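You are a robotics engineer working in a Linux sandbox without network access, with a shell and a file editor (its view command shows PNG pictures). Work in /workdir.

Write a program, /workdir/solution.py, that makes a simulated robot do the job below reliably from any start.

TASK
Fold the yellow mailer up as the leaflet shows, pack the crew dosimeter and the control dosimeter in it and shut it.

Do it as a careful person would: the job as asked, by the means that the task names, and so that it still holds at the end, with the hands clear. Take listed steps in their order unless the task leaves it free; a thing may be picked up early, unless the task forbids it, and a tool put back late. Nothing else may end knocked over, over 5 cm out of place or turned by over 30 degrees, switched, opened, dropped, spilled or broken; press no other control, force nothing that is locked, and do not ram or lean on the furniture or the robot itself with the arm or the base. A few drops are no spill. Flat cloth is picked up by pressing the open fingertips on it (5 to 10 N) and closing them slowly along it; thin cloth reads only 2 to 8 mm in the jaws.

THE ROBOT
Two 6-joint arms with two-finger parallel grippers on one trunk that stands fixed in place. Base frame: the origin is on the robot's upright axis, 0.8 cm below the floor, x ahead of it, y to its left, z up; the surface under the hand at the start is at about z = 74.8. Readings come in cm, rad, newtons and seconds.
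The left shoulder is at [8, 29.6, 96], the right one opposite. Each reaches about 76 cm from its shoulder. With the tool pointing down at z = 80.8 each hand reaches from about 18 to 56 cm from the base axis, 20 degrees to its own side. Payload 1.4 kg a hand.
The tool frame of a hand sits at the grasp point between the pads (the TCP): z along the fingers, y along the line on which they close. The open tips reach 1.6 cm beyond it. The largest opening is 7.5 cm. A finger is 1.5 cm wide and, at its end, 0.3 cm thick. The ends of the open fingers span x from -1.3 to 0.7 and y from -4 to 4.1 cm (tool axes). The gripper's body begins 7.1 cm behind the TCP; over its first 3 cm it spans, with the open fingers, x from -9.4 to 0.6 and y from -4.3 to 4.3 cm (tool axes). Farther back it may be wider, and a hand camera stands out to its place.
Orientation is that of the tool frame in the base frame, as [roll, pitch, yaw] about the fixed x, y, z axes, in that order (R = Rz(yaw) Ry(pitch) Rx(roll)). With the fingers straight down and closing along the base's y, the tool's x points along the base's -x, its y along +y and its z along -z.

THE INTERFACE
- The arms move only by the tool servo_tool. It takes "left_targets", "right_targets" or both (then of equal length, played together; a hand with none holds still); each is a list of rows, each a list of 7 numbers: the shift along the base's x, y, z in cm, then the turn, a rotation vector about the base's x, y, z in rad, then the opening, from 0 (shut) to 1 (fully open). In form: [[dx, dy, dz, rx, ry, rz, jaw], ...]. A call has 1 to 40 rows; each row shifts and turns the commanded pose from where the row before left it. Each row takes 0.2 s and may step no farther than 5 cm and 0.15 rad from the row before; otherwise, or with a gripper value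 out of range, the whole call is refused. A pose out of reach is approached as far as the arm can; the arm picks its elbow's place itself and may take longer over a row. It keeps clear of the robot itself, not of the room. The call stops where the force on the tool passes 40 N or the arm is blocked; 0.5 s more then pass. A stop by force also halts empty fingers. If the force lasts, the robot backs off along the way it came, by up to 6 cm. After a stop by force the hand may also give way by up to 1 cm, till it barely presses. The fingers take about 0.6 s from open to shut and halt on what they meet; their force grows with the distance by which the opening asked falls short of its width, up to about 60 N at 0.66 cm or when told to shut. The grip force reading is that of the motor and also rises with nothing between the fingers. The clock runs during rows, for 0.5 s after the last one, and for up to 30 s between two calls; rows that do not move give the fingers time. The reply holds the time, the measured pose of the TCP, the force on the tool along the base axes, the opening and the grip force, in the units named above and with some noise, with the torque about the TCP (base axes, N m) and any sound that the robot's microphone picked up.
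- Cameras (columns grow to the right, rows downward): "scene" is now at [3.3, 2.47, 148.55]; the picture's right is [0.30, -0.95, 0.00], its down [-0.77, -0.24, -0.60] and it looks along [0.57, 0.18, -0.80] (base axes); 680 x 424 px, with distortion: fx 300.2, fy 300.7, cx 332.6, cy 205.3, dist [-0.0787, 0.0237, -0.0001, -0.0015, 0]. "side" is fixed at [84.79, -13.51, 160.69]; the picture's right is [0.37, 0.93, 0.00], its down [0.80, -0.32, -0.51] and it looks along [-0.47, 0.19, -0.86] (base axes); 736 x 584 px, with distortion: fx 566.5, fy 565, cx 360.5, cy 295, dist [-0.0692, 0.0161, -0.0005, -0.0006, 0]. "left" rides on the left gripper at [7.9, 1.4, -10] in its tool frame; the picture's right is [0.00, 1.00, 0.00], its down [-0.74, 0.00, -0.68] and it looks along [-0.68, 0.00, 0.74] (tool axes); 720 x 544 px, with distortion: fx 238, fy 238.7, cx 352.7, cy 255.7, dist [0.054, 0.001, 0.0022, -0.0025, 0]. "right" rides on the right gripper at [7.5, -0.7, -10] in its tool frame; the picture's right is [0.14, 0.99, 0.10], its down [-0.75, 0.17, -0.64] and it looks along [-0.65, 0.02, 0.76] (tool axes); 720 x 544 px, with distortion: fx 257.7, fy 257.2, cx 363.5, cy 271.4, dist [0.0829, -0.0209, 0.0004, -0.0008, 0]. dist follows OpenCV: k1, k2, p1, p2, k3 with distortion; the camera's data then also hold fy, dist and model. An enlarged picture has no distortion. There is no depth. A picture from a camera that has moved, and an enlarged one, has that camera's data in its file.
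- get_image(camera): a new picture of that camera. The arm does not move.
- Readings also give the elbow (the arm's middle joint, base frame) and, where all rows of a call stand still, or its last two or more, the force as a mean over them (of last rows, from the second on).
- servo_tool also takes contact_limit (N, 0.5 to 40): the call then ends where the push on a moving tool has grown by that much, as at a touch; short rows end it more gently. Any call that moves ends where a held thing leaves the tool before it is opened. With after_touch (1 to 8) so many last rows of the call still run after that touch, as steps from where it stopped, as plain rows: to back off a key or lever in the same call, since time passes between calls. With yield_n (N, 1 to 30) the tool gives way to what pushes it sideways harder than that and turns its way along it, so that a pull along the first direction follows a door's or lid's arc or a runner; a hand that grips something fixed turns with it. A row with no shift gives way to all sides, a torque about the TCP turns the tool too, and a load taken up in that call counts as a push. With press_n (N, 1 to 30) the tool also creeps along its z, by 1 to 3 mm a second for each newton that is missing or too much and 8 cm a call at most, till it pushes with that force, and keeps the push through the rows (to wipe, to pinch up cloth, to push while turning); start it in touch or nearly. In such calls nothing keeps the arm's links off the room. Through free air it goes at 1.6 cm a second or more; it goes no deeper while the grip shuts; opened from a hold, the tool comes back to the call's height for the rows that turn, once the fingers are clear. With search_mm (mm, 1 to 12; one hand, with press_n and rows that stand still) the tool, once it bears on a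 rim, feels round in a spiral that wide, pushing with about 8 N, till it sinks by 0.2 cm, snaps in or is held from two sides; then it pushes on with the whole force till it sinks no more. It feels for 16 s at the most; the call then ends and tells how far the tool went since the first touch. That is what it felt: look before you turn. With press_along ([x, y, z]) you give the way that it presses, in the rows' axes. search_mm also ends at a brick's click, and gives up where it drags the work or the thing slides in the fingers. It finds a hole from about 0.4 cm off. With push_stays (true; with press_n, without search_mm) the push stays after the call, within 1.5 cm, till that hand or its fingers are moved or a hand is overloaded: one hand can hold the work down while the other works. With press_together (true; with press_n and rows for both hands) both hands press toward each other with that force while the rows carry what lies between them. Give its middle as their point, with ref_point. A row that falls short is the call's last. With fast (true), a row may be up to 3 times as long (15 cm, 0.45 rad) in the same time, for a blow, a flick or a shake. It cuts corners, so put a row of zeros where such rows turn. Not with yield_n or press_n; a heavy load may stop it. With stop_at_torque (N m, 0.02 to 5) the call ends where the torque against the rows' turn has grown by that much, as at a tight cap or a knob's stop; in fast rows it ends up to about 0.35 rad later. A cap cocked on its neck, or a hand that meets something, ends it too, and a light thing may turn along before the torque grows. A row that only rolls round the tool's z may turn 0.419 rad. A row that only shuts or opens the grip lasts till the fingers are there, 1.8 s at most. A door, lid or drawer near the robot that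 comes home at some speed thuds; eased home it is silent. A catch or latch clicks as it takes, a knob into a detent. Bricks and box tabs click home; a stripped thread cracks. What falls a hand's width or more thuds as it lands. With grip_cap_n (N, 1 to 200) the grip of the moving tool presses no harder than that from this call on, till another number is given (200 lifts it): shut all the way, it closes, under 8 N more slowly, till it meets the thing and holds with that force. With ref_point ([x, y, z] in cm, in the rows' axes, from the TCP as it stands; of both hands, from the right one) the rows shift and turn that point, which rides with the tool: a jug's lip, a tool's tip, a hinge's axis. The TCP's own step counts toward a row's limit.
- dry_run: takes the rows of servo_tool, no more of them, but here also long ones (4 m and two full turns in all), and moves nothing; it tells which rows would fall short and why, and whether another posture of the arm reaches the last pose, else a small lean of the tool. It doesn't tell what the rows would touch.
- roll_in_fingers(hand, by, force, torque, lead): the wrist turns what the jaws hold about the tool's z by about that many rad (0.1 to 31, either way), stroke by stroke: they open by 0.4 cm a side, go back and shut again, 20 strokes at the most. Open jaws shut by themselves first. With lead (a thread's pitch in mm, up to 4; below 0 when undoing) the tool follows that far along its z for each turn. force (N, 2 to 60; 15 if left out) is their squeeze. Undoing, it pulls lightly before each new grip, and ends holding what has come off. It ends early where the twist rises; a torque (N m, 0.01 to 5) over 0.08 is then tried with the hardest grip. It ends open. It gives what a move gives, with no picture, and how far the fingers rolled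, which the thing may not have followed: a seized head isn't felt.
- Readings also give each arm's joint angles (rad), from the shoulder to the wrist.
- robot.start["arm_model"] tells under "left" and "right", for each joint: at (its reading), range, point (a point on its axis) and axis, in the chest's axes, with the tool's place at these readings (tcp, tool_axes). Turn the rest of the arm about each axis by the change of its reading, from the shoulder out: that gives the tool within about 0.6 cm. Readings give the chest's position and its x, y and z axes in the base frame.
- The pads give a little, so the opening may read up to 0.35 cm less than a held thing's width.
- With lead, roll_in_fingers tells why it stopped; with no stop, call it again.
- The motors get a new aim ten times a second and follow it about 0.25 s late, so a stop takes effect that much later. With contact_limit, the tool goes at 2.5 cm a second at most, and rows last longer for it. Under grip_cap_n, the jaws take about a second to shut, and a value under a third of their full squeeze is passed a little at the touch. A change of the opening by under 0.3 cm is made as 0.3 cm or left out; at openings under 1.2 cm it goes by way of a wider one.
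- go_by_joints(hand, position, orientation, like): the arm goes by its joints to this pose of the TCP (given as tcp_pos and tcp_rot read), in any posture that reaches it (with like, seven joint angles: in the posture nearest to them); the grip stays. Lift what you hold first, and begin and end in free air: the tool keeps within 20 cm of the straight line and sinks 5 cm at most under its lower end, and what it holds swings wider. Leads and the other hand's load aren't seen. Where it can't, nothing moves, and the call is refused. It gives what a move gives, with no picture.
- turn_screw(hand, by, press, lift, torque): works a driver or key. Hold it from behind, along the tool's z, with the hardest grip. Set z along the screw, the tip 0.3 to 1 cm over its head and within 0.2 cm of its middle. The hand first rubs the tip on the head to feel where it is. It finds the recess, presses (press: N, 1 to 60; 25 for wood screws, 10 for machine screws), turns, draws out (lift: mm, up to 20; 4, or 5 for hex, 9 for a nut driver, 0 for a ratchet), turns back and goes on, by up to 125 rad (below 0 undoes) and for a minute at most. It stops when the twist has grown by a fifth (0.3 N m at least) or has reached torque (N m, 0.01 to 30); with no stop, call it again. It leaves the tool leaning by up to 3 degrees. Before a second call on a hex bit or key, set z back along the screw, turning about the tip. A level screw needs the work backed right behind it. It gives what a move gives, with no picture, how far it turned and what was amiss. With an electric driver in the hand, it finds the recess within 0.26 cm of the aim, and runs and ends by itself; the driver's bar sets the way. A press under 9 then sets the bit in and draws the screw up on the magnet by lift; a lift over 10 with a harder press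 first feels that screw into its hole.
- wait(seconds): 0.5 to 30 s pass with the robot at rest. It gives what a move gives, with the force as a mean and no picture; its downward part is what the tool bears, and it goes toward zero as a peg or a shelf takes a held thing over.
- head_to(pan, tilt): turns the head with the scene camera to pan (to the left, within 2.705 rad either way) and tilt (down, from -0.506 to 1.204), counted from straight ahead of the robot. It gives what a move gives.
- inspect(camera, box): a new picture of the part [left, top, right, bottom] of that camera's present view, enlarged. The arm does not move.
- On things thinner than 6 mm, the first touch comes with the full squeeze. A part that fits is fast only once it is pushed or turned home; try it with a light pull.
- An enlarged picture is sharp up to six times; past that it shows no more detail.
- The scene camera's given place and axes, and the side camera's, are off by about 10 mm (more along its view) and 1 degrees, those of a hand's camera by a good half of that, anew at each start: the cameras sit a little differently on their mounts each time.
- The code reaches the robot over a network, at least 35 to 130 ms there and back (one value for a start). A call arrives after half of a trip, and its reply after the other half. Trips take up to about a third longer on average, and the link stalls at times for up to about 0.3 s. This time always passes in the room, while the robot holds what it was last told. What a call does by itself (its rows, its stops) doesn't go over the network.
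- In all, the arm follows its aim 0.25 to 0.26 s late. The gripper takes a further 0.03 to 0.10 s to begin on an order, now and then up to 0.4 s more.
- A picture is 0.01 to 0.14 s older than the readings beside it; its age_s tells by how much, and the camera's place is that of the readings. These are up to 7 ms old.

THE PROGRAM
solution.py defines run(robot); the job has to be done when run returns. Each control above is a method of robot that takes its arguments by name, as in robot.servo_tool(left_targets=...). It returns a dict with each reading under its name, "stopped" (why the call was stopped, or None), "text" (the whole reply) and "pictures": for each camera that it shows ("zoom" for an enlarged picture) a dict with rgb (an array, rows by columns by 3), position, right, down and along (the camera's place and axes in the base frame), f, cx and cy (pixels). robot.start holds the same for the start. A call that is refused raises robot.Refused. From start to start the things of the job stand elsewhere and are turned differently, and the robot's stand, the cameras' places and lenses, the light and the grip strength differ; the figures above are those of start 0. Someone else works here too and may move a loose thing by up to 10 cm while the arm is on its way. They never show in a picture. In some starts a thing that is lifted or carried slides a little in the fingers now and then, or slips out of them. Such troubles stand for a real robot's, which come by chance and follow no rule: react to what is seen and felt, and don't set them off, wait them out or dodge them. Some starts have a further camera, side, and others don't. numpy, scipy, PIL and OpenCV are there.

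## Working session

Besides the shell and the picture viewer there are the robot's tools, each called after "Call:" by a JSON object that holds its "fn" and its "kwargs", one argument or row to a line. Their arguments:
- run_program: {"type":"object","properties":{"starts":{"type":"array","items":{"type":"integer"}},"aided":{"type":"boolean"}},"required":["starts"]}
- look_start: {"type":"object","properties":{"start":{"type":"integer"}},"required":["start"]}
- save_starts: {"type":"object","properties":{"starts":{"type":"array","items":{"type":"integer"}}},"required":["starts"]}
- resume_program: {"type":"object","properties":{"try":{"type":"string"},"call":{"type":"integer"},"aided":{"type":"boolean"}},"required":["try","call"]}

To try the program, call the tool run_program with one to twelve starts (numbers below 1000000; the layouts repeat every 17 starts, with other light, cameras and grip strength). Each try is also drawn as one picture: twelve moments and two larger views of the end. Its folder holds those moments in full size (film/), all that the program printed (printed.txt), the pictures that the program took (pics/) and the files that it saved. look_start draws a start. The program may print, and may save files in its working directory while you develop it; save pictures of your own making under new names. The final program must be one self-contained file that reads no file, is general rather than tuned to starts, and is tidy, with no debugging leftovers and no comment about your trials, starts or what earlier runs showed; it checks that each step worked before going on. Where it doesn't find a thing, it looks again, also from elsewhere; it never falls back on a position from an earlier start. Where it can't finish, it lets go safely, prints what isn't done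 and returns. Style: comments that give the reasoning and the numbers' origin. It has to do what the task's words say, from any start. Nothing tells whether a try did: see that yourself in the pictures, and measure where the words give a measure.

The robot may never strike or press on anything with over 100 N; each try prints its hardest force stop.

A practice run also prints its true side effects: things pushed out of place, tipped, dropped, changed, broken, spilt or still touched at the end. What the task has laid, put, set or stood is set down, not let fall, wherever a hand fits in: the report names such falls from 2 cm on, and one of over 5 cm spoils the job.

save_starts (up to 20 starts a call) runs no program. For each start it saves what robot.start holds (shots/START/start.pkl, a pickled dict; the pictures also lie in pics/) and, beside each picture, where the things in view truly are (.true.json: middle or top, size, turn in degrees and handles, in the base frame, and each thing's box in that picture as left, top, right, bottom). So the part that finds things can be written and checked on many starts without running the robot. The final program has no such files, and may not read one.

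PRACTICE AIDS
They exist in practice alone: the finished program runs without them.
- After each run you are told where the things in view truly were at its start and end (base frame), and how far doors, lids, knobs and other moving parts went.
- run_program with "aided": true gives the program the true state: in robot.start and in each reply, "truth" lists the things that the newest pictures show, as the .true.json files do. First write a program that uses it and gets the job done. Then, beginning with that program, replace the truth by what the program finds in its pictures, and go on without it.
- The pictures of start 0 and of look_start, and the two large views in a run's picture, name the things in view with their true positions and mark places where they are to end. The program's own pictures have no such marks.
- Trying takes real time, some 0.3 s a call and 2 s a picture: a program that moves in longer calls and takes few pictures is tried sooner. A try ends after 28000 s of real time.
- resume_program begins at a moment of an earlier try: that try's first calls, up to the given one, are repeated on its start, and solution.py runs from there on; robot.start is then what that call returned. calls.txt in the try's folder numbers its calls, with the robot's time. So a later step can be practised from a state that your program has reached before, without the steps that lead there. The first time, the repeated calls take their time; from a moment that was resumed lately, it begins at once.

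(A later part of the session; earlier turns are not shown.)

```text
truly, at the start (base frame, cm): yellow mailer middle [34.5, 8.2, 73.1], turned 167.0 degrees; crew dosimeter middle [39.2, 33.5, 74.0], turned 178.0 degrees; yellow mailer inside top [34.4, 7.7, 73.2], turned 167.0 degrees; control dosimeter middle [24.7, -35.6, 74.0], turned 143.0 degrees; yellow mailer lid middle [30.3, -9.6, 73.1], turned to 0.0 degrees (shut 90.0, open 0.0); yellow mailer left lid wing middle [39.1, -12.0, 73.1], turned to 0.0 degrees (shut 90.0, open 0.0); yellow mailer back wall middle [32.4, -0.8, 73.1], turned to -0.0 degrees (shut 90.0, open 0.0); yellow mailer tuck flap middle [28.3, -18.1, 73.1], turned to -0.0 degrees (shut 90.0, open 0.0); yellow mailer left back ear middle [42.5, -3.0, 73.1], turned to 0.0 degrees (shut 90.0, open 0.0); yellow mailer right lid wing middle [21.3, -7.8, 73.1], turned to 0.0 degrees (shut 90.0, open 0.0); yellow mailer right back ear middle [22.3, 1.8, 73.1], turned to 0.0 degrees (shut 90.0, open 0.0); yellow mailer left outer wall middle [44.8, 5.7, 73.1], turned to 0.0 degrees (shut 90.0, open 0.0); yellow mailer left wall top middle [47.8, 5.0, 73.1], turned to 0.0 degrees (shut 90.0, open 0.0); yellow mailer right outer wall middle [24.1, 10.6, 73.1], turned to -0.0 degrees (shut 90.0, open 0.0); yellow mailer left inner wall middle [50.8, 4.3, 73.1], turned to 0.0 degrees (shut 90.0, open 0.0); yellow mailer right wall top middle [21.1, 11.3, 73.1], turned to -0.0 degrees (shut 90.0, open 0.0)
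truly, at the end (base frame, cm): yellow mailer middle [39.1, 1.6, 73.1], turned -87.0 degrees; crew dosimeter middle [37.1, 4.4, 74.2], turned -177.0 degrees; yellow mailer inside top [39.5, 1.6, 73.2], turned -87.0 degrees; control dosimeter middle [37.7, -1.3, 74.2], turned -176.0 degrees
truly, parts that move: yellow mailer lid turns from 90 (shut) to 0 (open) degrees: 0 at the start, -33.2 to 91.5 on the way, 91.5 at the end; yellow mailer left lid wing turns from 90 (shut) to 0 (open) degrees: 0 at the start, -0.1 to 161.5 on the way, 96.3 at the end; yellow mailer back wall turns from 90 (shut) to 0 (open) degrees: -0 at the start, -0 to 145.7 on the way, 90.4 at the end; yellow mailer tuck flap turns from 90 (shut) to 0 (open) degrees: -0 at the start, -18.2 to 113.8 on the way, 88 at the end; yellow mailer left back ear turns from 90 (shut) to 0 (open) degrees: 0 at the start, -10.8 to 152.9 on the way, 89.6 at the end; yellow mailer right lid wing turns from 90 (shut) to 0 (open) degrees: 0 at the start, 0 to 165 on the way, 98.3 at the end; yellow mailer right back ear turns from 90 (shut) to 0 (open) degrees: 0 at the start, -10.8 to 153.1 on the way, 89.6 at the end; yellow mailer left outer wall turns from 90 (shut) to 0 (open) degrees: 0 at the start, 0 to 90.5 on the way, 89.5 at the end
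DONE [39.1 1.6 73.1] -87/0  []

start 73: the program ran to its end; ended at 755 s after 368 calls; force stops 0; side effects: none; picture: runs/085_start73/film.png
truly, at the start (base frame, cm): yellow mailer middle [35.9, 5.3, 74.4], turned -90.0 degrees; crew dosimeter middle [42.8, -28.7, 75.2], turned 54.0 degrees; yellow mailer inside top [36.3, 5.3, 74.5], turned -90.0 degrees; control dosimeter middle [41.0, 36.2, 75.2], turned -145.0 degrees; yellow mailer right front ear middle [28.0, -5.4, 74.4], turned to -0.0 degrees (shut 90.0, open 0.0); yellow mailer right outer wall middle [36.0, -5.8, 74.4], turned to -0.0 degrees (shut 90.0, open 0.0); yellow mailer right wall top middle [36.0, -8.7, 74.4], turned to 0.0 degrees (shut 90.0, open 0.0); yellow mailer right inner wall middle [36.0, -11.5, 74.4], turned to 0.0 degrees (shut 90.0, open 0.0); yellow mailer front wall middle [27.9, 5.2, 74.4], turned to 0.0 degrees (shut 90.0, open 0.0); yellow mailer right back ear middle [43.9, -5.4, 74.4], turned to 0.0 degrees (shut 90.0, open 0.0); yellow mailer back wall middle [44.0, 5.3, 74.4], turned to -0.0 degrees (shut 90.0, open 0.0); yellow mailer left front ear middle [27.9, 15.9, 74.4], turned to -0.0 degrees (shut 90.0, open 0.0); yellow mailer left outer wall middle [35.9, 16.4, 74.4], turned to -0.0 degrees (shut 90.0, open 0.0); yellow mailer right lid wing middle [52.3, -4.2, 74.4], turned to 0.0 degrees (shut 90.0, open 0.0); yellow mailer left wall top middle [35.8, 19.2, 74.4], turned to 0.0 degrees (shut 90.0, open 0.0); yellow mailer lid middle [52.0, 5.3, 74.4], turned to -0.0 degrees (shut 90.0, open 0.0)
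truly, at the end (base frame, cm): yellow mailer middle [37.9, 0.6, 74.4], turned -89.0 degrees; crew dosimeter middle [37.4, -2.5, 75.4], turned 0.0 degrees; yellow mailer inside top [38.3, 0.6, 74.5], turned -89.0 degrees; control dosimeter middle [37.6, 3.5, 75.4], turned 180.0 degrees; yellow mailer right wall top middle [38.0, -7.7, 79.6], turned to 90.8 degrees (shut 90.0, open 0.0); yellow mailer right front ear middle [34.9, -7.7, 76.8], turned to 89.5 degrees (shut 90.0, open 0.0); yellow mailer left wall top middle [37.7, 8.9, 79.6], turned to 90.2 degrees (shut 90.0, open 0.0); yellow mailer left front ear middle [34.6, 8.8, 76.8], turned to 89.5 degrees (shut 90.0, open 0.0)
truly, parts that move: yellow mailer right front ear turns from 90 (shut) to 0 (open) degrees: -0 at the start, -0 to 162.9 on the way, 89.5 at the end; yellow mailer right outer wall turns from 90 (shut) to 0 (open) degrees: -0 at the start, -0 to 90.6 on the way, 89.5 at the end; yellow mailer right wall top turns from 90 (shut) to 0 (open) degrees: 0 at the start, 0 to 103 on the way, 90.8 at the end; yellow mailer right inner wall turns from 90 (shut) to 0 (open) degrees: 0 at the start, 0 to 112.3 on the way, 89.2 at the end; yellow mailer front wall turns from 90 (shut) to 0 (open) degrees: 0 at the start, -0.2 to 113.1 on the way, 89.4 at the end; yellow mailer right back ear turns from 90 (shut) to 0 (open) degrees: 0 at the start, -9.6 to 147.8 on the way, 89.5 at the end; yellow mailer back wall turns from 90 (shut) to 0 (open) degrees: -0 at the start, -0 to 145.2 on the way, 91 at the end; yellow mailer left front ear turns from 90 (shut) to 0 (open) degrees: -0 at the start, -0 to 164.9 on the way, 89.5 at the end
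DONE [37.9 0.6 74.4] -89/0 lfe=90 lT=90 rfe=90 rT=91 []

start 74: the program ran to its end; ended at 743 s after 375 calls; force stops 0; side effects: none; picture: runs/085_start74/film.png
truly, at the start (base frame, cm): yellow mailer middle [38.7, -3.1, 73.4], turned -80.0 degrees; crew dosimeter middle [51.8, 21.9, 74.2], turned 178.0 degrees; yellow mailer inside top [39.2, -3.1, 73.5], turned -80.0 degrees; control dosimeter middle [52.6, -33.0, 74.2], turned 44.0 degrees; yellow mailer left inner wall middle [35.8, 13.0, 73.4], turned to 0.0 degrees (shut 90.0, open 0.0); yellow mailer right inner wall middle [41.6, -19.2, 73.4], turned to 0.0 degrees (shut 90.0, open 0.0); yellow mailer right front ear middle [32.0, -15.4, 73.4], turned to -0.0 degrees (shut 90.0, open 0.0); yellow mailer left wall top middle [36.3, 10.3, 73.4], turned to 0.0 degrees (shut 90.0, open 0.0); yellow mailer right wall top middle [41.1, -16.6, 73.4], turned to 0.0 degrees (shut 90.0, open 0.0)
truly, at the end (base frame, cm): yellow mailer middle [38.5, -0.3, 73.4], turned -89.0 degrees; crew dosimeter middle [38.3, 2.7, 74.4], turned -179.0 degrees; yellow mailer inside top [39.0, -0.3, 73.5], turned -89.0 degrees; control dosimeter middle [38.0, -3.3, 74.4], turned 0.0 degrees; yellow mailer left wall top middle [38.4, 7.8, 78.5], turned to 87.7 degrees (shut 90.0, open 0.0)
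truly, parts that move: yellow mailer left inner wall turns from 90 (shut) to 0 (open) degrees: 0 at the start, 0 to 107.3 on the way, 91.9 at the end; yellow mailer right inner wall turns from 90 (shut) to 0 (open) degrees: 0 at the start, 0 to 107.2 on the way, 92.2 at the end; yellow mailer right front ear turns from 90 (shut) to 0 (open) degrees: -0 at the start, -0 to 163.6 on the way, 89.6 at the end; yellow mailer left wall top turns from 90 (shut) to 0 (open) degrees: 0 at the start, 0 to 102.2 on the way, 87.7 at the end; yellow mailer right wall top turns from 90 (shut) to 0 (open) degrees: 0 at the start, 0 to 103.1 on the way, 87.8 at the end; yellow mailer right outer wall turns from 90 (shut) to 0 (open) degrees: 0 at the start, 0 to 90.6 on the way, 89.5 at the end; yellow mailer left outer wall turns from 90 (shut) to 0 (open) degrees: 0 at the start, 0 to 90.6 on the way, 89.5 at the end; yellow mailer left front ear turns from 90 (shut) to 0 (open) degrees: -0 at the start, -0 to 160.9 on the way, 89.6 at the end
DONE [38.5 -0.3 73.4] -89/0 lT=88 []

start 75: the program ran to its end; ended at 732 s after 364 calls; force stops 0; side effects: none; picture: runs/085_start75/film.png
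truly, at the start (base frame, cm): yellow mailer middle [40.1, -6.8, 74.1], turned -136.0 degrees; crew dosimeter middle [52.9, 24.5, 74.9], turned -6.0 degrees; yellow mailer inside top [40.4, -7.1, 74.2], turned -136.0 degrees; control dosimeter middle [25.9, -36.6, 74.9], turned -35.0 degrees; yellow mailer right inner wall middle [28.0, -18.4, 74.1], turned to 0.0 degrees (shut 90.0, open 0.0); yellow mailer right wall top middle [29.9, -16.6, 74.1], turned to 0.0 degrees (shut 90.0, open 0.0); yellow mailer right outer wall middle [31.8, -14.7, 74.1], turned to 0.0 degrees (shut 90.0, open 0.0); yellow mailer right front ear middle [26.0, -8.7, 74.1], turned to -0.0 degrees (shut 90.0, open 0.0); yellow mailer right back ear middle [37.7, -20.8, 74.1], turned to 0.0 degrees (shut 90.0, open 0.0); yellow mailer right lid wing middle [44.8, -26.1, 74.1], turned to 0.0 degrees (shut 90.0, open 0.0); yellow mailer front wall middle [34.2, -0.7, 74.1], turned to 0.0 degrees (shut 90.0, open 0.0); yellow mailer back wall middle [46.0, -12.9, 74.1], turned to -0.0 degrees (shut 90.0, open 0.0); yellow mailer lid middle [51.8, -19.0, 74.1], turned to 0.0 degrees (shut 90.0, open 0.0); yellow mailer left outer wall middle [48.3, 1.1, 74.1], turned to 0.0 degrees (shut 90.0, open 0.0); yellow mailer left front ear middle [42.5, 7.2, 74.1], turned to -0.0 degrees (shut 90.0, open 0.0); yellow mailer left back ear middle [54.1, -4.9, 74.1], turned to 0.0 degrees (shut 90.0, open 0.0)
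truly, at the end (base frame, cm): yellow mailer middle [38.0, -0.6, 74.1], turned -90.0 degrees; crew dosimeter middle [38.1, 2.4, 75.1], turned 0.0 degrees; yellow mailer inside top [38.4, -0.6, 74.2], turned -90.0 degrees; control dosimeter middle [37.8, -3.9, 75.1], turned 1.0 degrees; yellow mailer left wall top middle [37.9, 8.2, 79.0], turned to 87.7 degrees (shut 90.0, open 0.0); yellow mailer left front ear middle [34.4, 8.2, 76.4], turned to 89.5 degrees (shut 90.0, open 0.0); yellow mailer left outer wall middle [37.9, 8.5, 76.6], turned to 89.5 degrees (shut 90.0, open 0.0); yellow mailer left inner wall middle [37.9, 8.0, 76.6], turned to 92.1 degrees (shut 90.0, open 0.0); yellow mailer right front ear middle [34.5, -9.4, 76.4], turned to 89.5 degrees (shut 90.0, open 0.0); yellow mailer right wall top middle [38.0, -9.4, 79.0], turned to 86.8 degrees (shut 90.0, open 0.0); yellow mailer left lid wing middle [37.8, 7.6, 77.0], turned to 89.2 degrees (shut 90.0, open 0.0)
truly, parts that move: yellow mailer right inner wall turns from 90 (shut) to 0 (open) degrees: 0 at the start, -0.1 to 114.8 on the way, 92.3 at the end; yellow mailer right wall top turns from 90 (shut) to 0 (open) degrees: 0 at the start, -0.9 to 91.1 on the way, 86.8 at the end; yellow mailer right outer wall turns from 90 (shut) to 0 (open) degrees: 0 at the start, 0 to 90.5 on the way, 89.4 at the end; yellow mailer right front ear turns from 90 (shut) to 0 (open) degrees: -0 at the start, -0 to 166.5 on the way, 89.5 at the end; yellow mailer right back ear turns from 90 (shut) to 0 (open) degrees: 0 at the start, -10.4 to 146.8 on the way, 89.6 at the end; yellow mailer right lid wing turns from 90 (shut) to 0 (open) degrees: 0 at the start, 0 to 154.5 on the way, 92.1 at the end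; yellow mailer front wall turns from 90 (shut) to 0 (open) degrees: 0 at the start, 0 to 120.6 on the way, 89 at the end; yellow mailer back wall turns from 90 (shut) to 0 (open) degrees: -0 at the start, -0 to 145.4 on the way, 91.4 at the end
DONE [38.0 -0.6 74.1] -90/0 lfe=90 lO=90 lT=88 lI=92 lW=89 rfe=90 rT=87 []

start 76: the program ran to its end; ended at 909 s after 465 calls; force stops 0; side effects: none; picture: runs/085_start76/film.png
truly, at the start (base frame, cm): yellow mailer middle [42.3, 14.4, 74.8], turned -100.0 degrees; crew dosimeter middle [57.0, 46.3, 75.5], turned 93.0 degrees; yellow mailer inside top [42.7, 14.3, 74.9], turned -100.0 degrees; control dosimeter middle [71.0, -13.6, 75.5], turned -82.0 degrees; yellow mailer left front ear middle [35.5, 26.8, 74.8], turned to -0.0 degrees (shut 90.0, open 0.0); yellow mailer left inner wall middle [45.3, 31.7, 74.8], turned to 0.0 degrees (shut 90.0, open 0.0); yellow mailer left wall top middle [44.8, 28.7, 74.8], turned to 0.0 degrees (shut 90.0, open 0.0); yellow mailer left outer wall middle [44.3, 25.7, 74.8], turned to 0.0 degrees (shut 90.0, open 0.0); yellow mailer right inner wall middle [39.2, -2.9, 74.8], turned to 0.0 degrees (shut 90.0, open 0.0)
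truly, at the end (base frame, cm): yellow mailer middle [44.5, -0.6, 74.8], turned -83.0 degrees; crew dosimeter middle [43.2, 2.1, 75.7], turned 6.0 degrees; yellow mailer inside top [45.0, -0.6, 74.9], turned -83.0 degrees; control dosimeter middle [44.7, -3.6, 75.7], turned -172.0 degrees
truly, parts that move: yellow mailer left front ear turns from 90 (shut) to 0 (open) degrees: -0 at the start, -0 to 158.1 on the way, 89.5 at the end; yellow mailer left inner wall turns from 90 (shut) to 0 (open) degrees: 0 at the start, 0 to 109.4 on the way, 92.9 at the end; yellow mailer left wall top turns from 90 (shut) to 0 (open) degrees: 0 at the start, 0 to 103.2 on the way, 86.4 at the end; yellow mailer left outer wall turns from 90 (shut) to 0 (open) degrees: 0 at the start, -2.2 to 90.4 on the way, 89.5 at the end; yellow mailer right inner wall turns from 90 (shut) to 0 (open) degrees: 0 at the start, 0 to 106.2 on the way, 92.2 at the end; yellow mailer front wall turns from 90 (shut) to 0 (open) degrees: 0 at the start, 0 to 106.3 on the way, 89.4 at the end; yellow mailer left back ear turns from 90 (shut) to 0 (open) degrees: 0 at the start, -11.1 to 161.7 on the way, 89.5 at the end; yellow mailer right outer wall turns from 90 (shut) to 0 (open) degrees: 0 at the start, 0 to 90.5 on the way, 89.5 at the end
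DONE [44.5 -0.6 74.8] -83/0  ['packcontrol: the control dosimeter does not get into the box']

start 79: the program ran to its end; ended at 762 s after 388 calls; force stops 0; side effects: none; picture: runs/085_start79/film.png
truly, at the start (base frame, cm): yellow mailer middle [48.1, -3.7, 73.1], turned -156.0 degrees; crew dosimeter middle [46.0, 21.0, 73.9], turned 113.0 degrees; yellow mailer inside top [48.2, -4.1, 73.2], turned -156.0 degrees; control dosimeter middle [42.7, -33.2, 73.9], turned -131.0 degrees; yellow mailer right back ear middle [40.9, -15.8, 73.1], turned to 0.0 degrees (shut 90.0, open 0.0); yellow mailer right inner wall middle [32.2, -10.7, 73.1], turned to 0.0 degrees (shut 90.0, open 0.0); yellow mailer right lid wing middle [45.4, -23.2, 73.1], turned to 0.0 degrees (shut 90.0, open 0.0); yellow mailer right wall top middle [34.7, -9.6, 73.1], turned to 0.0 degrees (shut 90.0, open 0.0); yellow mailer right outer wall middle [37.3, -8.5, 73.1], turned to -0.0 degrees (shut 90.0, open 0.0); yellow mailer right front ear middle [34.3, -0.9, 73.1], turned to -0.0 degrees (shut 90.0, open 0.0); yellow mailer back wall middle [51.4, -11.3, 73.1], turned to -0.0 degrees (shut 90.0, open 0.0); yellow mailer lid middle [54.7, -18.8, 73.1], turned to -0.0 degrees (shut 90.0, open 0.0); yellow mailer tuck flap middle [57.9, -26.0, 73.1], turned to -0.0 degrees (shut 90.0, open 0.0); yellow mailer front wall middle [44.7, 3.9, 73.1], turned to 0.0 degrees (shut 90.0, open 0.0); yellow mailer left lid wing middle [64.2, -14.9, 73.1], turned to 0.0 degrees (shut 90.0, open 0.0); yellow mailer left back ear middle [61.8, -6.6, 73.1], turned to 0.0 degrees (shut 90.0, open 0.0)
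truly, at the end (base frame, cm): yellow mailer middle [45.9, 0.6, 73.1], turned -92.0 degrees; crew dosimeter middle [45.5, 3.5, 74.1], turned 177.0 degrees; yellow mailer inside top [46.3, 0.6, 73.2], turned -92.0 degrees; control dosimeter middle [45.0, -2.2, 74.1], turned 178.0 degrees; yellow mailer right front ear middle [42.4, -8.3, 75.6], turned to 89.5 degrees (shut 90.0, open 0.0); yellow mailer right wall top middle [45.7, -8.4, 78.3], turned to 93.4 degrees (shut 90.0, open 0.0); yellow mailer left front ear middle [42.9, 9.6, 75.6], turned to 89.5 degrees (shut 90.0, open 0.0); yellow mailer left wall top middle [46.2, 9.5, 78.3], turned to 87.0 degrees (shut 90.0, open 0.0); yellow mailer right outer wall middle [45.7, -8.6, 75.7], turned to 89.5 degrees (shut 90.0, open 0.0); yellow mailer left outer wall middle [46.2, 9.8, 75.7], turned to 89.5 degrees (shut 90.0, open 0.0); yellow mailer right inner wall middle [45.7, -8.1, 75.7], turned to 85.8 degrees (shut 90.0, open 0.0); yellow mailer right lid wing middle [45.6, -7.5, 76.2], turned to 97.3 degrees (shut 90.0, open 0.0); yellow mailer left inner wall middle [46.1, 9.3, 75.8], turned to 92.9 degrees (shut 90.0, open 0.0); yellow mailer left lid wing middle [46.0, 8.8, 76.2], turned to 93.0 degrees (shut 90.0, open 0.0); yellow mailer right back ear middle [48.9, -8.5, 75.5], turned to 89.5 degrees (shut 90.0, open 0.0); yellow mailer left back ear middle [49.3, 9.4, 75.5], turned to 89.5 degrees (shut 90.0, open 0.0)
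truly, parts that move: yellow mailer right back ear turns from 90 (shut) to 0 (open) degrees: 0 at the start, -9.8 to 153.6 on the way, 89.5 at the end; yellow mailer right inner wall turns from 90 (shut) to 0 (open) degrees: 0 at the start, 0 to 110.8 on the way, 85.8 at the end; yellow mailer right lid wing turns from 90 (shut) to 0 (open) degrees: 0 at the start, 0 to 163.1 on the way, 97.3 at the end; yellow mailer right wall top turns from 90 (shut) to 0 (open) degrees: 0 at the start, 0 to 101.8 on the way, 93.4 at the end; yellow mailer right outer wall turns from 90 (shut) to 0 (open) degrees: -0 at the start, -0.6 to 90.6 on the way, 89.5 at the end; yellow mailer right front ear turns from 90 (shut) to 0 (open) degrees: -0 at the start, -0 to 164.1 on the way, 89.5 at the end; yellow mailer back wall turns from 90 (shut) to 0 (open) degrees: -0 at the start, -0.1 to 145.1 on the way, 90.6 at the end; yellow mailer lid turns from 90 (shut) to 0 (open) degrees: -0 at the start, -34 to 91.5 on the way, 91.5 at the end
FAILED [45.9 0.6 73.1] -92/0 lfe=90 lbe=90 lO=90 lT=87 lI=93 lW=93 rfe=90 rbe=90 rO=90 rT=93 rI=86 rW=97 ['leave: the mailer does not look as it should', 'leave: the mailer does not look as it should', 'leave: the mailer does not look as it should']
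```

```bash
cd /workdir/dev && wc -l *.py && cat core.py see.py
```

```text
    28 aid.py
    60 an_f.py
    30 an_g.py
    23 an_k.py
    89 base.py
    35 cal.py
    44 col.py
   221 core.py
     4 dos.py
    67 e.py
     4 ed.py
    17 ev.py
   125 eyes.py
     9 geo.py
    98 harness.py
    20 hue.py
   481 job0.py
   175 job1.py
   245 job2.py
    36 job3.py
    45 kin.py
    11 lib.py
    11 lk.py
    11 m.py
    21 mk.py
    42 mock.py
    35 model.py
    45 p1.py
    53 p2.py
    19 pl.py
    14 pl2.py
    19 pl3.py
    12 q.py
   303 see.py
    59 steps.py
    10 t_dos.py
    20 t_map.py
    20 util.py
    18 vl.py
    22 x_touch.py
  2601 total
"""Folds the yellow mailer, packs both dosimeters in it and shuts it.

Lengths are in cm, forces in N and angles in degrees, except the joints' (rad).
A hand, and the mailer's end that it works on, is named by a sign s: +1 right, -1 left.
"""
import re
from collections import namedtuple
from contextlib import suppress
from itertools import product

import cv2
import numpy as np
from scipy.optimize import least_squares
from scipy.spatial.transform import Rotation

X, Y, Z = np.eye(3)
SIDES = LEFT, RIGHT = -1, 1
HAND = {LEFT: 'left', RIGHT: 'right'}


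class Failed(Exception):
    """A step did not work."""


def require(condition, otherwise):
    if not condition:
        raise Failed(otherwise)


def unit(v):
    return np.asarray(v, float) / np.linalg.norm(v)


def sind(a):
    return np.sin(np.radians(a))


def cosd(a):
    return np.cos(np.radians(a))


def wrap(a):
    return (a + 180) % 360 - 180


def turn(rotvec):
    return cv2.Rodrigues(np.asarray(rotvec, float))[0]


def rotvec(R):
    return Rotation.from_matrix(R).as_rotvec()


def rot(axis, degrees):
    return turn(unit(axis) * np.radians(degrees))


# ---------------------------------------------------------------- the arms

# Links and joint ranges are those of robot.start['arm_model'].
UPPER, FORE, KINK, WRIST, ASIDE, TOOL = 26.4, 25.22, 0.240, 7.39, 4.4, 16.63
RANGE = np.array([[-2.583, 3.019], [-1.536, 2.059], [0.035, 3.054],
                  [-1.536, 1.536], [0.035, 3.107], [-2.059, 2.059]])
STIFFNESS = np.array([80, 80, 80, 10, 10, 10.])  # N m for each rad that a joint lags its command
TIP = 1.6  # from the TCP to the fingertips
FULL_GRIP = 200  # the grip cap that means none

# Where the TCP is to be, how wide the jaws are, and with what force the fingertips push there.
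Aim = namedtuple('Aim', 'pos rot gap push', defaults=(0., np.zeros(3)))


def moved(aim, shift):
    return aim._replace(pos=aim.pos + shift)


def between(a, b, share):
    return Aim(a.pos + share * (b.pos - a.pos), turn(share * rotvec(b.rot @ a.rot.T)) @ a.rot, a.gap + share * (b.gap - a.gap))


def shoulder(s):
    return np.array([6., -30. * s, 96.])


def joints_for(s, pos, R):
    """The joint angles for a pose of the TCP; where that is too far, those of the arm stretched toward it."""
    x, _, z = R.T
    wrist = pos - ASIDE * x - TOOL * z - shoulder(s)
    out = unit(wrist * [1, 1, 0])
    across = np.cross(Z, out)
    link = unit(z - across * (z @ across))
    r, h = (wrist - WRIST * link) @ out - 2, (wrist - WRIST * link)[2]
    span = np.clip(np.hypot(r, h), 3, UPPER + FORE - 1e-6)
    upper = np.arctan2(h, r) + np.arccos((UPPER ** 2 + span ** 2 - FORE ** 2) / (2 * UPPER * span))
    fore = np.arctan2(h, r) - np.arccos((FORE ** 2 + span ** 2 - UPPER ** 2) / (2 * FORE * span))
    bend = (fore - np.arctan2(link[2], link @ out) - KINK + np.pi) % (2 * np.pi) - np.pi
    x0 = np.cross(across, link)
    return np.array([s * np.arctan2(out[1], out[0]), np.pi / 2 - upper, upper - fore + KINK, bend,
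                     np.pi / 2 - s * np.arcsin(z @ across), s * np.arctan2(np.cross(x0, x) @ z, x0 @ x)])


def arm_at(s, q):
    """The TCP's pose, the Jacobian and the joints' places for these joint angles."""
    out = np.array([np.cos(q[0]), s * np.sin(q[0]), 0])
    across = np.cross(Z, out)
    slopes = np.pi / 2 - np.cumsum([q[1], q[2] - KINK, q[3] + KINK])
    upper, fore, link = (np.cos(a) * out + np.sin(a) * Z for a in slopes)
    places = np.cumsum([shoulder(s), 2 * out, UPPER * upper, FORE * fore, WRIST * link, 0 * Z], axis=0)
    x0 = np.cross(across, link)
    z = np.sin(q[4]) * link + s * np.cos(q[4]) * across
    x = np.cos(q[5]) * x0 + s * np.sin(q[5]) * np.cross(z, x0)
    pos = places[-1] + ASIDE * x + TOOL * z
    axes = np.array([s * Z, across, across, across, s * x0, s * z])
    return pos, np.c_[x, np.cross(z, x), z], np.r_[np.cross(axes, pos - places).T, axes.T], places


def leeway(s, aim):
    """How far (rad) the joint nearest to its end is from it. Each cm that the arm could still stretch counts as 0.1."""
    q = joints_for(s, aim.pos, aim.rot)
    return min(np.minimum(q - RANGE[:, 0], RANGE[:, 1] - q).min(), 0.65 * (q[2] - KINK) ** 2)


def reachable(s, aims):
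    """The first of these aims that leaves room for the joints' offsets (up to 0.07 rad) and for a push, or else the best."""
    return max(aims, key=lambda aim: min(leeway(s, aim), 0.14))


def sag(q):
    """Elbow and wrist bend past their motors, by up to 0.9 and 0.7 degrees, as the weight beyond reaches out."""
    return np.radians([0, 0, 0.9 * np.sin(q[1] + q[2] - KINK), 0.7 * np.sin(q[1] + q[2] + q[3]), 0, 0])


class Rig:
    """The two arms, moved and read in true poses: the joints' offsets are taken out both ways."""

    def __init__(self, robot):
        self.robot, self.reply = robot, robot.start
        self.clicks = 0
        self.offsets = {s: np.zeros(6) for s in SIDES}
        self.sent = {s: self.reading(s) for s in SIDES}
        self.aim = {s: self.pose(s) for s in SIDES}

    def reading(self, s):
        R = Rotation.from_euler('xyz', self.reply[HAND[s] + '_tcp_rot']).as_matrix()
        gap = float(np.clip(self.reply[HAND[s] + '_finger_gap'], 0, 7.5))
        return Aim(np.array(self.reply[HAND[s] + '_tcp_pos'], float), R, gap)

    def joints(self, s):
        q = joints_for(s, *self.reading(s)[:2])
        return q + self.offsets[s] + sag(q)

    def pose(self, s):
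        return Aim(*arm_at(s, self.joints(s))[:2], self.reading(s).gap)

    def tip(self, s):
        pose = self.pose(s)
        return pose.pos + TIP * pose.rot[:, 2]

    def lag(self, s):
        return self.aim[s].pos - self.pose(s).pos

    def force(self, s):
        return np.array(self.reply[HAND[s] + '_contact_force'], float)

    def command(self, s, aim):
        """The joints are springs, so a push is asked for by commanding each past its place by torque / stiffness."""
        q = joints_for(s, aim.pos, aim.rot)
        torque = arm_at(s, q)[2].T @ np.r_[aim.push, np.cross(TIP * aim.rot[:, 2], aim.push)] / 100
        return Aim(*arm_at(s, q - self.offsets[s] - sag(q) + torque / STIFFNESS)[:2], aim.gap)

    def move(self, paths, speed=12, hold=0., **options):
        """Takes each hand through its aims, the hands in step, at speed cm/s; then stays for hold seconds."""
        paths = {s: [path] if isinstance(path, Aim) else path for s, path in paths.items()}
        stages = [{s: path[min(i, len(path) - 1)] for s, path in paths.items()} for i in range(max(map(len, paths.values())))]
        track, stage_of = [{s: self.sent[s] for s in paths}], []
        for i, stage in enumerate(stages):
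            legs = {s: (track[-1][s], self.command(s, aim)) for s, aim in stage.items()}
            n = 1 + int(max(max(np.linalg.norm(b.pos - a.pos) / (0.2 * speed), np.linalg.norm(rotvec(b.rot @ a.rot.T)) / 0.13,
                                abs(b.gap - a.gap) / 2.3) for a, b in legs.values()))
            shares = [*np.arange(1, n + 1) / n] + [1] * round(hold / 0.2) * (stage is stages[-1])
            track += [{s: between(a, b, t) for s, (a, b) in legs.items()} for t in shares]
            stage_of += [i] * len(shares)
        for first in range(0, len(stage_of), 40):
            part = track[first:first + 41]
            rows = {HAND[s] + '_targets': [[*(b[s].pos - a[s].pos), *rotvec(b[s].rot @ a[s].rot.T), np.clip(b[s].gap / 7.5, 0, 1)]
                                           for a, b in zip(part, part[1:])] for s in paths}
            self.reply = self.robot.servo_tool(**{k: np.array(v).tolist() for k, v in rows.items()}, **options)
            self.sent.update(part[-1])
            self.clicks += self.reply['text'].count('click')
            stopped = self.reply['stopped']
            if stopped or 'out of reach' in self.reply['text']:
                row = min(first + int((re.findall(r'row (\d+)', self.reply['text']) or [1])[0]), len(stage_of))
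                if stopped:  # further rows count from where the hands really are
                    self.sent.update({s: self.reading(s)._replace(gap=self.sent[s].gap) for s in SIDES})
                else:  # they count from somewhere along the row that fell short
                    self.sent.update({s: between(track[row - 1][s], track[row][s], 0.5) for s in paths})
                if stopped and 'left the tool' in stopped:  # card that gives way counts as lost, too: the caller judges
                    rest = [{**self.aim, **stage} for stage in stages[stage_of[row - 1]:]]
                    return self.move({s: [stage[s] for stage in rest] for s in SIDES}, speed, hold, **options)
                self.aim.update({s: self.pose(s)._replace(gap=self.sent[s].gap) for s in SIDES})
                raise Failed(f'a move fell short ({stopped or "out of reach"})')
        self.aim.update(stages[-1])

    def steer(self, s, path, speed, others=()):
        """Takes a hand that the card resists from aim to aim, making up for most of its lag; gives the last trim."""
        trim = 0 * Z
        for aim in path:
            self.move({s: moved(aim, trim), **dict(others)}, speed)
            require(np.linalg.norm(self.lag(s) - trim) < 2.2, 'the card catches on something')
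            trim = np.clip(0.3 * trim + 0.7 * self.lag(s), -1.5, 1.5)
        return trim

    def settle(self, s):
        """Rows are relative, so a move that fell short leaves an error behind. Naming the pose outright ends it."""
        pos, R = self.sent[s][:2]
        with suppress(self.robot.Refused):
            self.reply = self.robot.go_by_joints(hand=HAND[s], position=pos.tolist(),
                                                 orientation=Rotation.from_matrix(R).as_euler('xyz').tolist())

    def wait(self, seconds):
        self.reply = self.robot.wait(seconds=seconds)

# ---------------------------------------------------------------- the mailer's shape

def blank(L, W, H):
    """The flat blank of a mailer L long, W deep and H high, in the proportions that its pictures show.

    x runs to the mailer's right and y toward its lid, from the middle of its floor. Each panel
    has the panel that it hangs on, a point on that crease, the way out from there, and its outline.
    """
    def both(half):
        return half + [(-x, y) for x, y in half[::-1]]

    a, b, c = L / 2, W / 2, L / 2 - 0.82
    lid, tuck = b + H, b + H + W - 0.2
    end, ear = tuck + H - 0.55, 0.46 * W
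    corner = [(a - 3.47 + 2.2 * cosd(t), end - 2.2 + 2.2 * sind(t)) for t in (0, 22, 45, 68, 90)]
    notch = [(1.1 * sind(t), -lid + 1.1 * cosd(t)) for t in (18, 54, 90)]
    panels = {'floor': (None, (0, 0), (0, 1), both([(a, -b), (a, b)])),
              'front': ('floor', (0, -b), (0, -1), both(notch + [(a - .22, -lid), (a - .22, -b)])),
              'back': ('floor', (0, b), (0, 1), both([(a - .22, b), (a - .22, lid)])),
              'lid': ('back', (0, lid), (0, 1), both([(c, lid), (c, tuck)])),
              'tuck': ('lid', (0, tuck), (0, 1), both([(a - 1.27, tuck)] + corner))}
    ears = [(0, .25), (ear - .4, .25), (ear, .65), (ear, .65 * H), (.55 * ear, H - .35), (0, H - .2)]
    wing = [(0, .15), (.325, .06 * W), (.53, .125 * W), (.735, .235 * W), (1, .44 * W), (1, W - 2.3), (0, W - .65)]
    for s in SIDES:
        for name, parent, x0, outline in (
                ('front ear', 'front', a - .22, [(x, -b - y) for x, y in ears]),
                ('back ear', 'back', a - .22, [(x, b + y) for x, y in ears]),
                ('wing', 'lid', c, [(x * (H - .85), lid + y) for x, y in wing]),
                ('outer', 'floor', a, [(0, -b), (H, -b), (H, b), (0, b)]),
                ('top', ('outer', s), a + H, [(0, .2 - b), (.52, .2 - b), (.52, b - .2), (0, b - .2)]),
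                ('inner', ('top', s), a + H + .52, [(0, .25 - b), (H - .1, .58 - b), (H - .1, b - .58), (0, b - .25)])):
            panels[name, s] = (parent, (s * x0, 0), (s, 0), [(s * (x0 + x), y) for x, y in outline])
    return panels


def corners(state):
    """Each panel's corners in the base frame. The state holds the sizes L, W, H, the floor's place x, y, z, its
    yaw, its tilt about the back crease, and under each panel's name the angle by which that one is folded."""
    R = rot(Z, state['yaw'])
    tilted = R @ rot(X, -state['tilt'])
    frames = {None: (tilted, [state[k] for k in 'xyz'] + (R - tilted)[:, 1] * state['W'] / 2)}
    result = {}
    for name, (parent, crease, way, outline) in blank(state['L'], state['W'], state['H']).items():
        R0, t0 = frames[parent]
        R = R0 @ rot((way[1], -way[0], 0), state[name]) if state[name] else R0
        frames[name] = R, t0 + (R0 - R)[:, :2] @ crease
        result[name] = np.array(outline) @ R[:, :2].T + frames[name][1]
    return result


# ---------------------------------------------------------------- seeing

class View:
    """A picture with its camera. The rows of axes are the picture's right, its down and the way that it looks."""

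    def __init__(self, picture):
        self.rgb = np.asarray(picture['rgb'], np.uint8)
        self.pos = np.array(picture['position'], float)
        self.axes = Rotation.from_matrix([picture[k] for k in ('right', 'down', 'along')]).as_matrix()
        self.given = self.pos, self.axes
        self.focal = np.array([picture['f'], picture.get('fy', picture['f'])])
        self.centre = np.array([picture['cx'], picture['cy']])
        self.dist = np.array(picture.get('dist', np.zeros(5)), float)
        self.size = np.array(self.rgb.shape[1::-1])
        self.hidden = np.zeros(self.rgb.shape[:2], np.uint8)
        self.doubt = (1.5, 1.5)  # cm and degrees by which the camera may be off
        self.palette = None  # the colours of the table and of the card, as this camera shows them
        # The share of red and green that blue lacks: the same on lit and on shaded card.
        red, green, blue = np.moveaxis(cv2.GaussianBlur(self.rgb.astype('f4'), (0, 0), 0.8), 2, 0)
        self.yellow = (np.minimum(red, green) - blue) / (np.minimum(red, green) + 15)

    def shifted(self, shift):
        return self.pos + shift[:3], self.axes @ turn(np.radians(shift[3:])).T

    def project(self, points, shift=np.zeros(6)):
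        """Pixels of points, and whether each is near enough to the axis (within 66 degrees) for the lens's model."""
        pos, axes = self.shifted(shift)
        x, y, z = axes @ (np.atleast_2d(points) - pos).T
        depth = np.maximum(z, 0.45 * np.hypot(x, y) + 1e-6)
        x, y = x / depth, y / depth
        k1, k2, p1, p2, k3 = self.dist
        r2 = x * x + y * y
        gain = 1 + r2 * (k1 + r2 * (k2 + r2 * k3)) + 2 * (p1 * y + p2 * x)
        return self.centre + self.focal * np.c_[x * gain + p2 * r2, y * gain + p1 * r2], z >= depth

    def sample(self, image, pixels, mode=cv2.INTER_LINEAR):
        pixels = np.clip(pixels, -9, 9999).astype('f4').reshape(len(pixels), -1, 2)
        return cv2.remap(image, pixels[..., 0], pixels[..., 1], mode).squeeze()

    def hide(self, shapes):
        """Marks what these convex shapes (the robot's parts) may cover."""
        for points in shapes:
            pixels, seen = self.project(points)
            if seen.sum() > 2:
                cv2.fillConvexPoly(self.hidden, cv2.convexHull(pixels[seen].astype('i4')), 1)
        self.hidden = cv2.dilate(self.hidden, np.ones((9, 9)))

    def rim(self, panels):
        """Points on the card's outline against the background: as weights on its corners, as pixels, and their
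        outward normals in the picture."""
        points = np.vstack(list(panels.values()))
        cover, found, first = np.zeros_like(self.hidden), [], 0
        for ring in panels.values():
            counts = 1 + (np.linalg.norm(np.roll(ring, -1, 0) - ring, axis=1) / 0.45).astype(int)
            edge = np.repeat(np.arange(len(ring)), counts)
            share = np.concatenate([np.arange(n) / n for n in counts])[:, None]
            start, end = np.eye(len(points))[first + edge], np.eye(len(points))[first + (edge + 1) % len(ring)]
            cv2.fillPoly(cover, [np.round(self.project((start + share * (end - start)) @ points)[0]).astype('i4')], 1)
            weights = start + (share + 0.5 / counts[edge, None]) * (end - start)
            pixels, seen = self.project(weights @ points)
            along = self.project((weights + 1e-3 * (end - start)) @ points)[0] - pixels
            normals = along[:, ::-1] * [-1, 1] / (np.linalg.norm(along, axis=1)[:, None] + 1e-12)
            found.append((weights[seen], pixels[seen], normals[seen]))
            first += len(ring)
        weights, pixels, normals = (np.concatenate(part) for part in zip(*found))
        if len(pixels) < 2:
            return weights[:0], pixels[:0], normals[:0]
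        # An edge belongs to the outline where card covers one side of it and not the other.
        near = self.sample(cover, pixels[:, None] + normals[:, None] * np.c_[[-5, -2.5, 2.5, 5]], cv2.INTER_NEAREST)
        side = (near.astype(int) @ [1, 1, -1, -1] / 2).astype(int)
        keep = ((side != 0) & (self.sample(self.hidden, pixels, cv2.INTER_NEAREST) == 0)
                & (np.minimum(pixels, self.size - pixels).min(1) > 6))
        return weights[keep], pixels[keep], (normals * side[:, None])[keep]

    def edges(self, pixels, normals, reach):
        """Where, within reach pixels along each normal, yellow ends; and whether it does so clearly."""
        steps = np.arange(-reach - 1.5, reach + 1.6, 0.5)
        probes = np.clip(pixels[:, None] + normals[:, None] * steps[:, None], 0, self.size - 1)
        profile = self.sample(self.yellow, probes).reshape(len(pixels), -1)
        drop, steps = profile[:, :-6] - profile[:, 6:], steps[3:-3]
        drop *= self.sample(self.hidden, probes[:, 3:-3], cv2.INTER_NEAREST).reshape(drop.shape) == 0
        best = (np.minimum(drop, 0.25 + 0.2 * drop) * (1 - 0.3 * abs(steps) / reach)).argmax(1)
        peak = drop[np.arange(len(drop)), best][:, None]
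        weight = np.maximum(drop - 0.6 * peak, 1e-9) * (abs(steps - steps[best, None]) < 3)
        return pixels + normals * (weight @ steps / weight.sum(1))[:, None], peak[:, 0] > 0.13

    def silhouette(self, state):
        """The pixels that the mailer covers and the robot does not."""
        cover = np.zeros_like(self.hidden)
        for ring in corners(state).values():
            cv2.fillPoly(cover, [np.round(self.project(ring)[0]).astype('i4')], 1)
        return cover > self.hidden

    def overlap(self, state):
        """How many more yellow pixels than others the mailer's silhouette covers."""
        card = np.percentile(self.yellow, 99.5)  # it fills a hundredth of the picture at least
        return np.sign(self.yellow[self.silhouette(state)] - 0.62 * card).sum()

    def support(self, state, within=1.5):
        """On how many of the outline's points the picture agrees to within so many pixels, and how many are in view."""
        _, pixels, normals = self.rim(corners(state))
        if len(pixels) < 2:
            return 0, 0
        found, clear = self.edges(pixels, normals, within + 2)
        return (clear & (np.linalg.norm(found - pixels, axis=1) < within)).sum(), len(pixels)


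def fit(views, state, doubts, reaches):
    """Draws the model's outline onto the card's edges in the views, searching less far each round.

    doubts names the entries of the state that may change, and by about how much.
    The cameras give way too, as far as their own doubt allows. Returns the new state and the cameras' shifts.
    """
    names = list(doubts)
    sigma = np.concatenate([list(doubts.values())] + [np.repeat(view.doubt, 3) for view in views])
    cameras = [(view.pos, view.axes) for view in views]

    def unpack(x):
        x = x * sigma
        return {**state, **{k: state[k] + d for k, d in zip(names, x)}}, x[len(names):].reshape(-1, 6)

    def misses(points, shifts):
        return np.concatenate([np.zeros(0)] + [((views[i].project(weights @ points, shifts[i])[0] - found) * normals).sum(1)
                                               for i, weights, found, normals in matches])

    x = np.zeros(len(sigma))
    for reach in reaches:
        now, shifts = unpack(x)
        panels, matches = corners(now), []
        for i, view in enumerate(views):
            view.pos, view.axes = view.shifted(shifts[i])
            weights, pixels, normals = view.rim(panels)
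            if len(pixels):
                found, clear = view.edges(pixels, normals, reach)
                matches.append((i, weights[clear], found[clear], normals[clear]))
            view.pos, view.axes = cameras[i]
        for _ in range(3):
            points = np.vstack(list(corners(unpack(x)[0]).values()))
            miss, slopes = misses(points, unpack(x)[1]), []
            for k, step in enumerate(1e-3 * np.eye(len(x))):
                now, shifts = unpack(x + step)
                slopes.append(1e3 * (misses(np.vstack(list(corners(now).values())) if k < len(names) else points, shifts) - miss))
            # Edges far from the model count less and less: they belong to something else.
            slopes, weight = np.array(slopes), 0.25 / (max(0.7, reach / 4) ** 2 + miss ** 2)
            x -= np.linalg.solve(slopes * weight @ slopes.T + np.eye(len(x)), slopes @ (weight * miss) + x)
    return unpack(x)


BEAM, BEAM_TOP = 16, 89  # where the robot's own shoulder beam ends, by the head camera's pictures
THICK = 1.8  # a dosimeter's height
Brick = namedtuple('Brick', 'foot yaw length width')
CELL = 0.4
PLAN = np.dstack(np.meshgrid(np.arange(0, 96, CELL), np.arange(-72, 72, CELL), indexing='ij'))  # x, y of a map of the table


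def from_above(view, image, z):
    """An image of the view, drawn on the map as if all in it lay at the height z."""
    points = np.c_[PLAN.reshape(-1, 2), np.full(PLAN.size // 2, z)]
    return view.sample(image, view.project(points)[0].reshape(PLAN.shape))


def cell(point):
    return tuple(np.clip(np.round((point[:2] - PLAN[0, 0]) / CELL), 0, np.array(PLAN.shape[:2]) - 1).astype(int))


def drawn(rings):
    """The cells of the map that these polygons cover."""
    cover = np.zeros(PLAN.shape[:2], np.uint8)
    for ring in rings:
        cv2.fillPoly(cover, [np.round((np.array(ring)[:, :2] - PLAN[0, 0])[:, ::-1] / CELL).astype('i4')], 1)
    return cover


def depth_in(region):
    """How far each cell lies inside a region of the map."""
    return CELL * cv2.distanceTransform(region.astype(np.uint8), cv2.DIST_L2, 5)


def find_mailer(view, state, doubts, yaws):
    """Slides and turns the mailer's silhouette over the map till it covers most yellow and least else."""
    yellow = from_above(view, view.yellow, state['z'])
    card = np.sort(yellow.ravel())[-int(200 / CELL ** 2)]  # however it is folded, more card than this shows
    votes = np.clip((yellow / card - 0.7) * 6, -1, 1).astype('f4')
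    guesses = []
    for yaw in yaws:
        shadows = [view.pos + (ring - view.pos) * (state['z'] - view.pos[2]) / (ring[:, 2:] - view.pos[2])
                   for ring in corners({**state, 'x': 40, 'y': 0, 'yaw': yaw}).values()]
        stencil = drawn(shadows)[20:180, 100:260].astype('f4')  # 32 cm each way from that place
        stencil -= 0.7 * cv2.GaussianBlur(stencil, (0, 0), 5) * (stencil == 0)
        score = cv2.filter2D(votes, -1, stencil, borderType=cv2.BORDER_CONSTANT)
        x, y = PLAN[np.unravel_index(score.argmax(), score.shape)]
        guesses.append((score.max(), {**state, 'x': x, 'y': y, 'yaw': yaw}))
    peaks = [g for g, a, b in zip(guesses, guesses[1:] + guesses, guesses[-1:] + guesses) if g[0] >= max(a[0], b[0])]
    fits = [fit([view], guess, dict(doubts, x=3, y=3, yaw=6), (10, 8, 5, 3, 2))[0]
            for _, guess in sorted(peaks, key=lambda g: -g[0])[:4]]
    return max(fits, key=lambda found: view.support(found)[0])


def find_table(view, state):
    """The table on the map: the even surface that borders on the blank, out to its edges and to the leaflet."""
    shade = np.log(cv2.GaussianBlur(view.rgb.astype('f4'), (0, 0), 1.2) + 10)
    slope = from_above(view, np.hypot(*np.gradient(shade, axis=(0, 1))).max(2), state['z'])
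    shade, cover = from_above(view, shade, state['z']), drawn(corners(state).values())
    free = (cover == 0) & (PLAN[..., 0] > BEAM + 4) & (shade[..., 0] > 0)
    border = free & (cv2.dilate(cover, np.ones((19, 19))) > 0)
    even = free & (slope < max(0.018, 2.5 * np.percentile(slope[border], 25)))
    labels = cv2.connectedComponents(cv2.erode(even.astype(np.uint8), np.ones((5, 5))), connectivity=4)[1]
    names, counts = np.unique(labels[border & (labels > 0)], return_counts=True)
    if not len(names):
        raise Failed('the table is not seen')
    usual = np.median(shade[labels == names[counts.argmax()]], axis=0)
    alike = [k for k in names if abs(np.median(shade[labels == k], axis=0) - usual).max() < 0.3]
    bare = cv2.dilate(np.isin(labels, alike).astype(np.uint8), np.ones((9, 9)))
    # The table goes on under the blank and the dosimeters, but not where the blank overhangs it.
    hull = cv2.fillConvexPoly(np.zeros_like(bare), cv2.convexHull(cv2.findNonZero(bare)), 1)
    return hull & cv2.morphologyEx(bare | cover, cv2.MORPH_CLOSE, np.ones((45, 45)))


def tint(view, name):
    """Above 0 where a pixel has the colour of the orange (crew) or the blue (control) dosimeter.

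    Colours are taken as shares of the table's, which cancels the cast of the light and of the camera.
    """
    def hue(red, green, blue):  # 0 is red and 1 yellow, also where a glare pales them
        return (green - blue) / np.maximum(red - blue, 1e-3)

    table, card = view.palette
    red, green, blue = np.moveaxis(cv2.GaussianBlur(view.rgb.astype('f4'), (0, 0), 0.7) / table + 0.05, 2, 0)
    if name == 'crew':  # its hue is half of the card's
        return np.minimum(0.72 - hue(red, green, blue) / min(hue(*card / table), 0.92), 0.78 - blue / red)
    return np.minimum(0.66 - red / blue, 0.82 - green / blue)


def find_dosimeter(view, name, table, z):
    """That dosimeter, lying on the table at the height z; None if it is not in the view."""
    colour = tint(view, name)
    found = []
    for ring in cv2.findContours((colour > 0).astype(np.uint8), cv2.RETR_EXTERNAL, cv2.CHAIN_APPROX_NONE)[0]:
        rays = np.c_[cv2.undistortPoints((ring - view.centre) / view.focal, np.eye(3), view.dist)[:, 0], np.ones(len(ring))] @ view.axes
        if len(ring) < 30 or rays[:, 2].max() > -0.2:
            continue
        # A brick's plan is what its outline has in common when cast on the planes of its foot and of its top.
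        area, plan = cv2.intersectConvexConvex(*(cv2.convexHull((view.pos + rays * (h - view.pos[2]) / rays[:, 2:])[:, :2].astype('f4'))
                                                 for h in (z + 0.2, z + THICK - 0.2)))
        if area < 15:
            continue
        middle, (a, b), yaw = cv2.minAreaRect(plan)
        inside = cv2.drawContours(np.zeros(colour.shape, np.uint8), [ring], 0, 1, -1) > 0
        if 6 < max(a, b) < 11 and 2.2 < min(a, b) < 6.6 and area > 0.7 * a * b and (drawn([plan[:, 0]]) & table).any():
            found.append((np.percentile(colour[inside], 70), Brick(np.array([*middle, z]), yaw + 90 * (b > a), max(a, b), min(a, b))))
    strength, brick = max(found, key=lambda f: f[0], default=(0, None))
    return brick if strength > 0.07 else None
```

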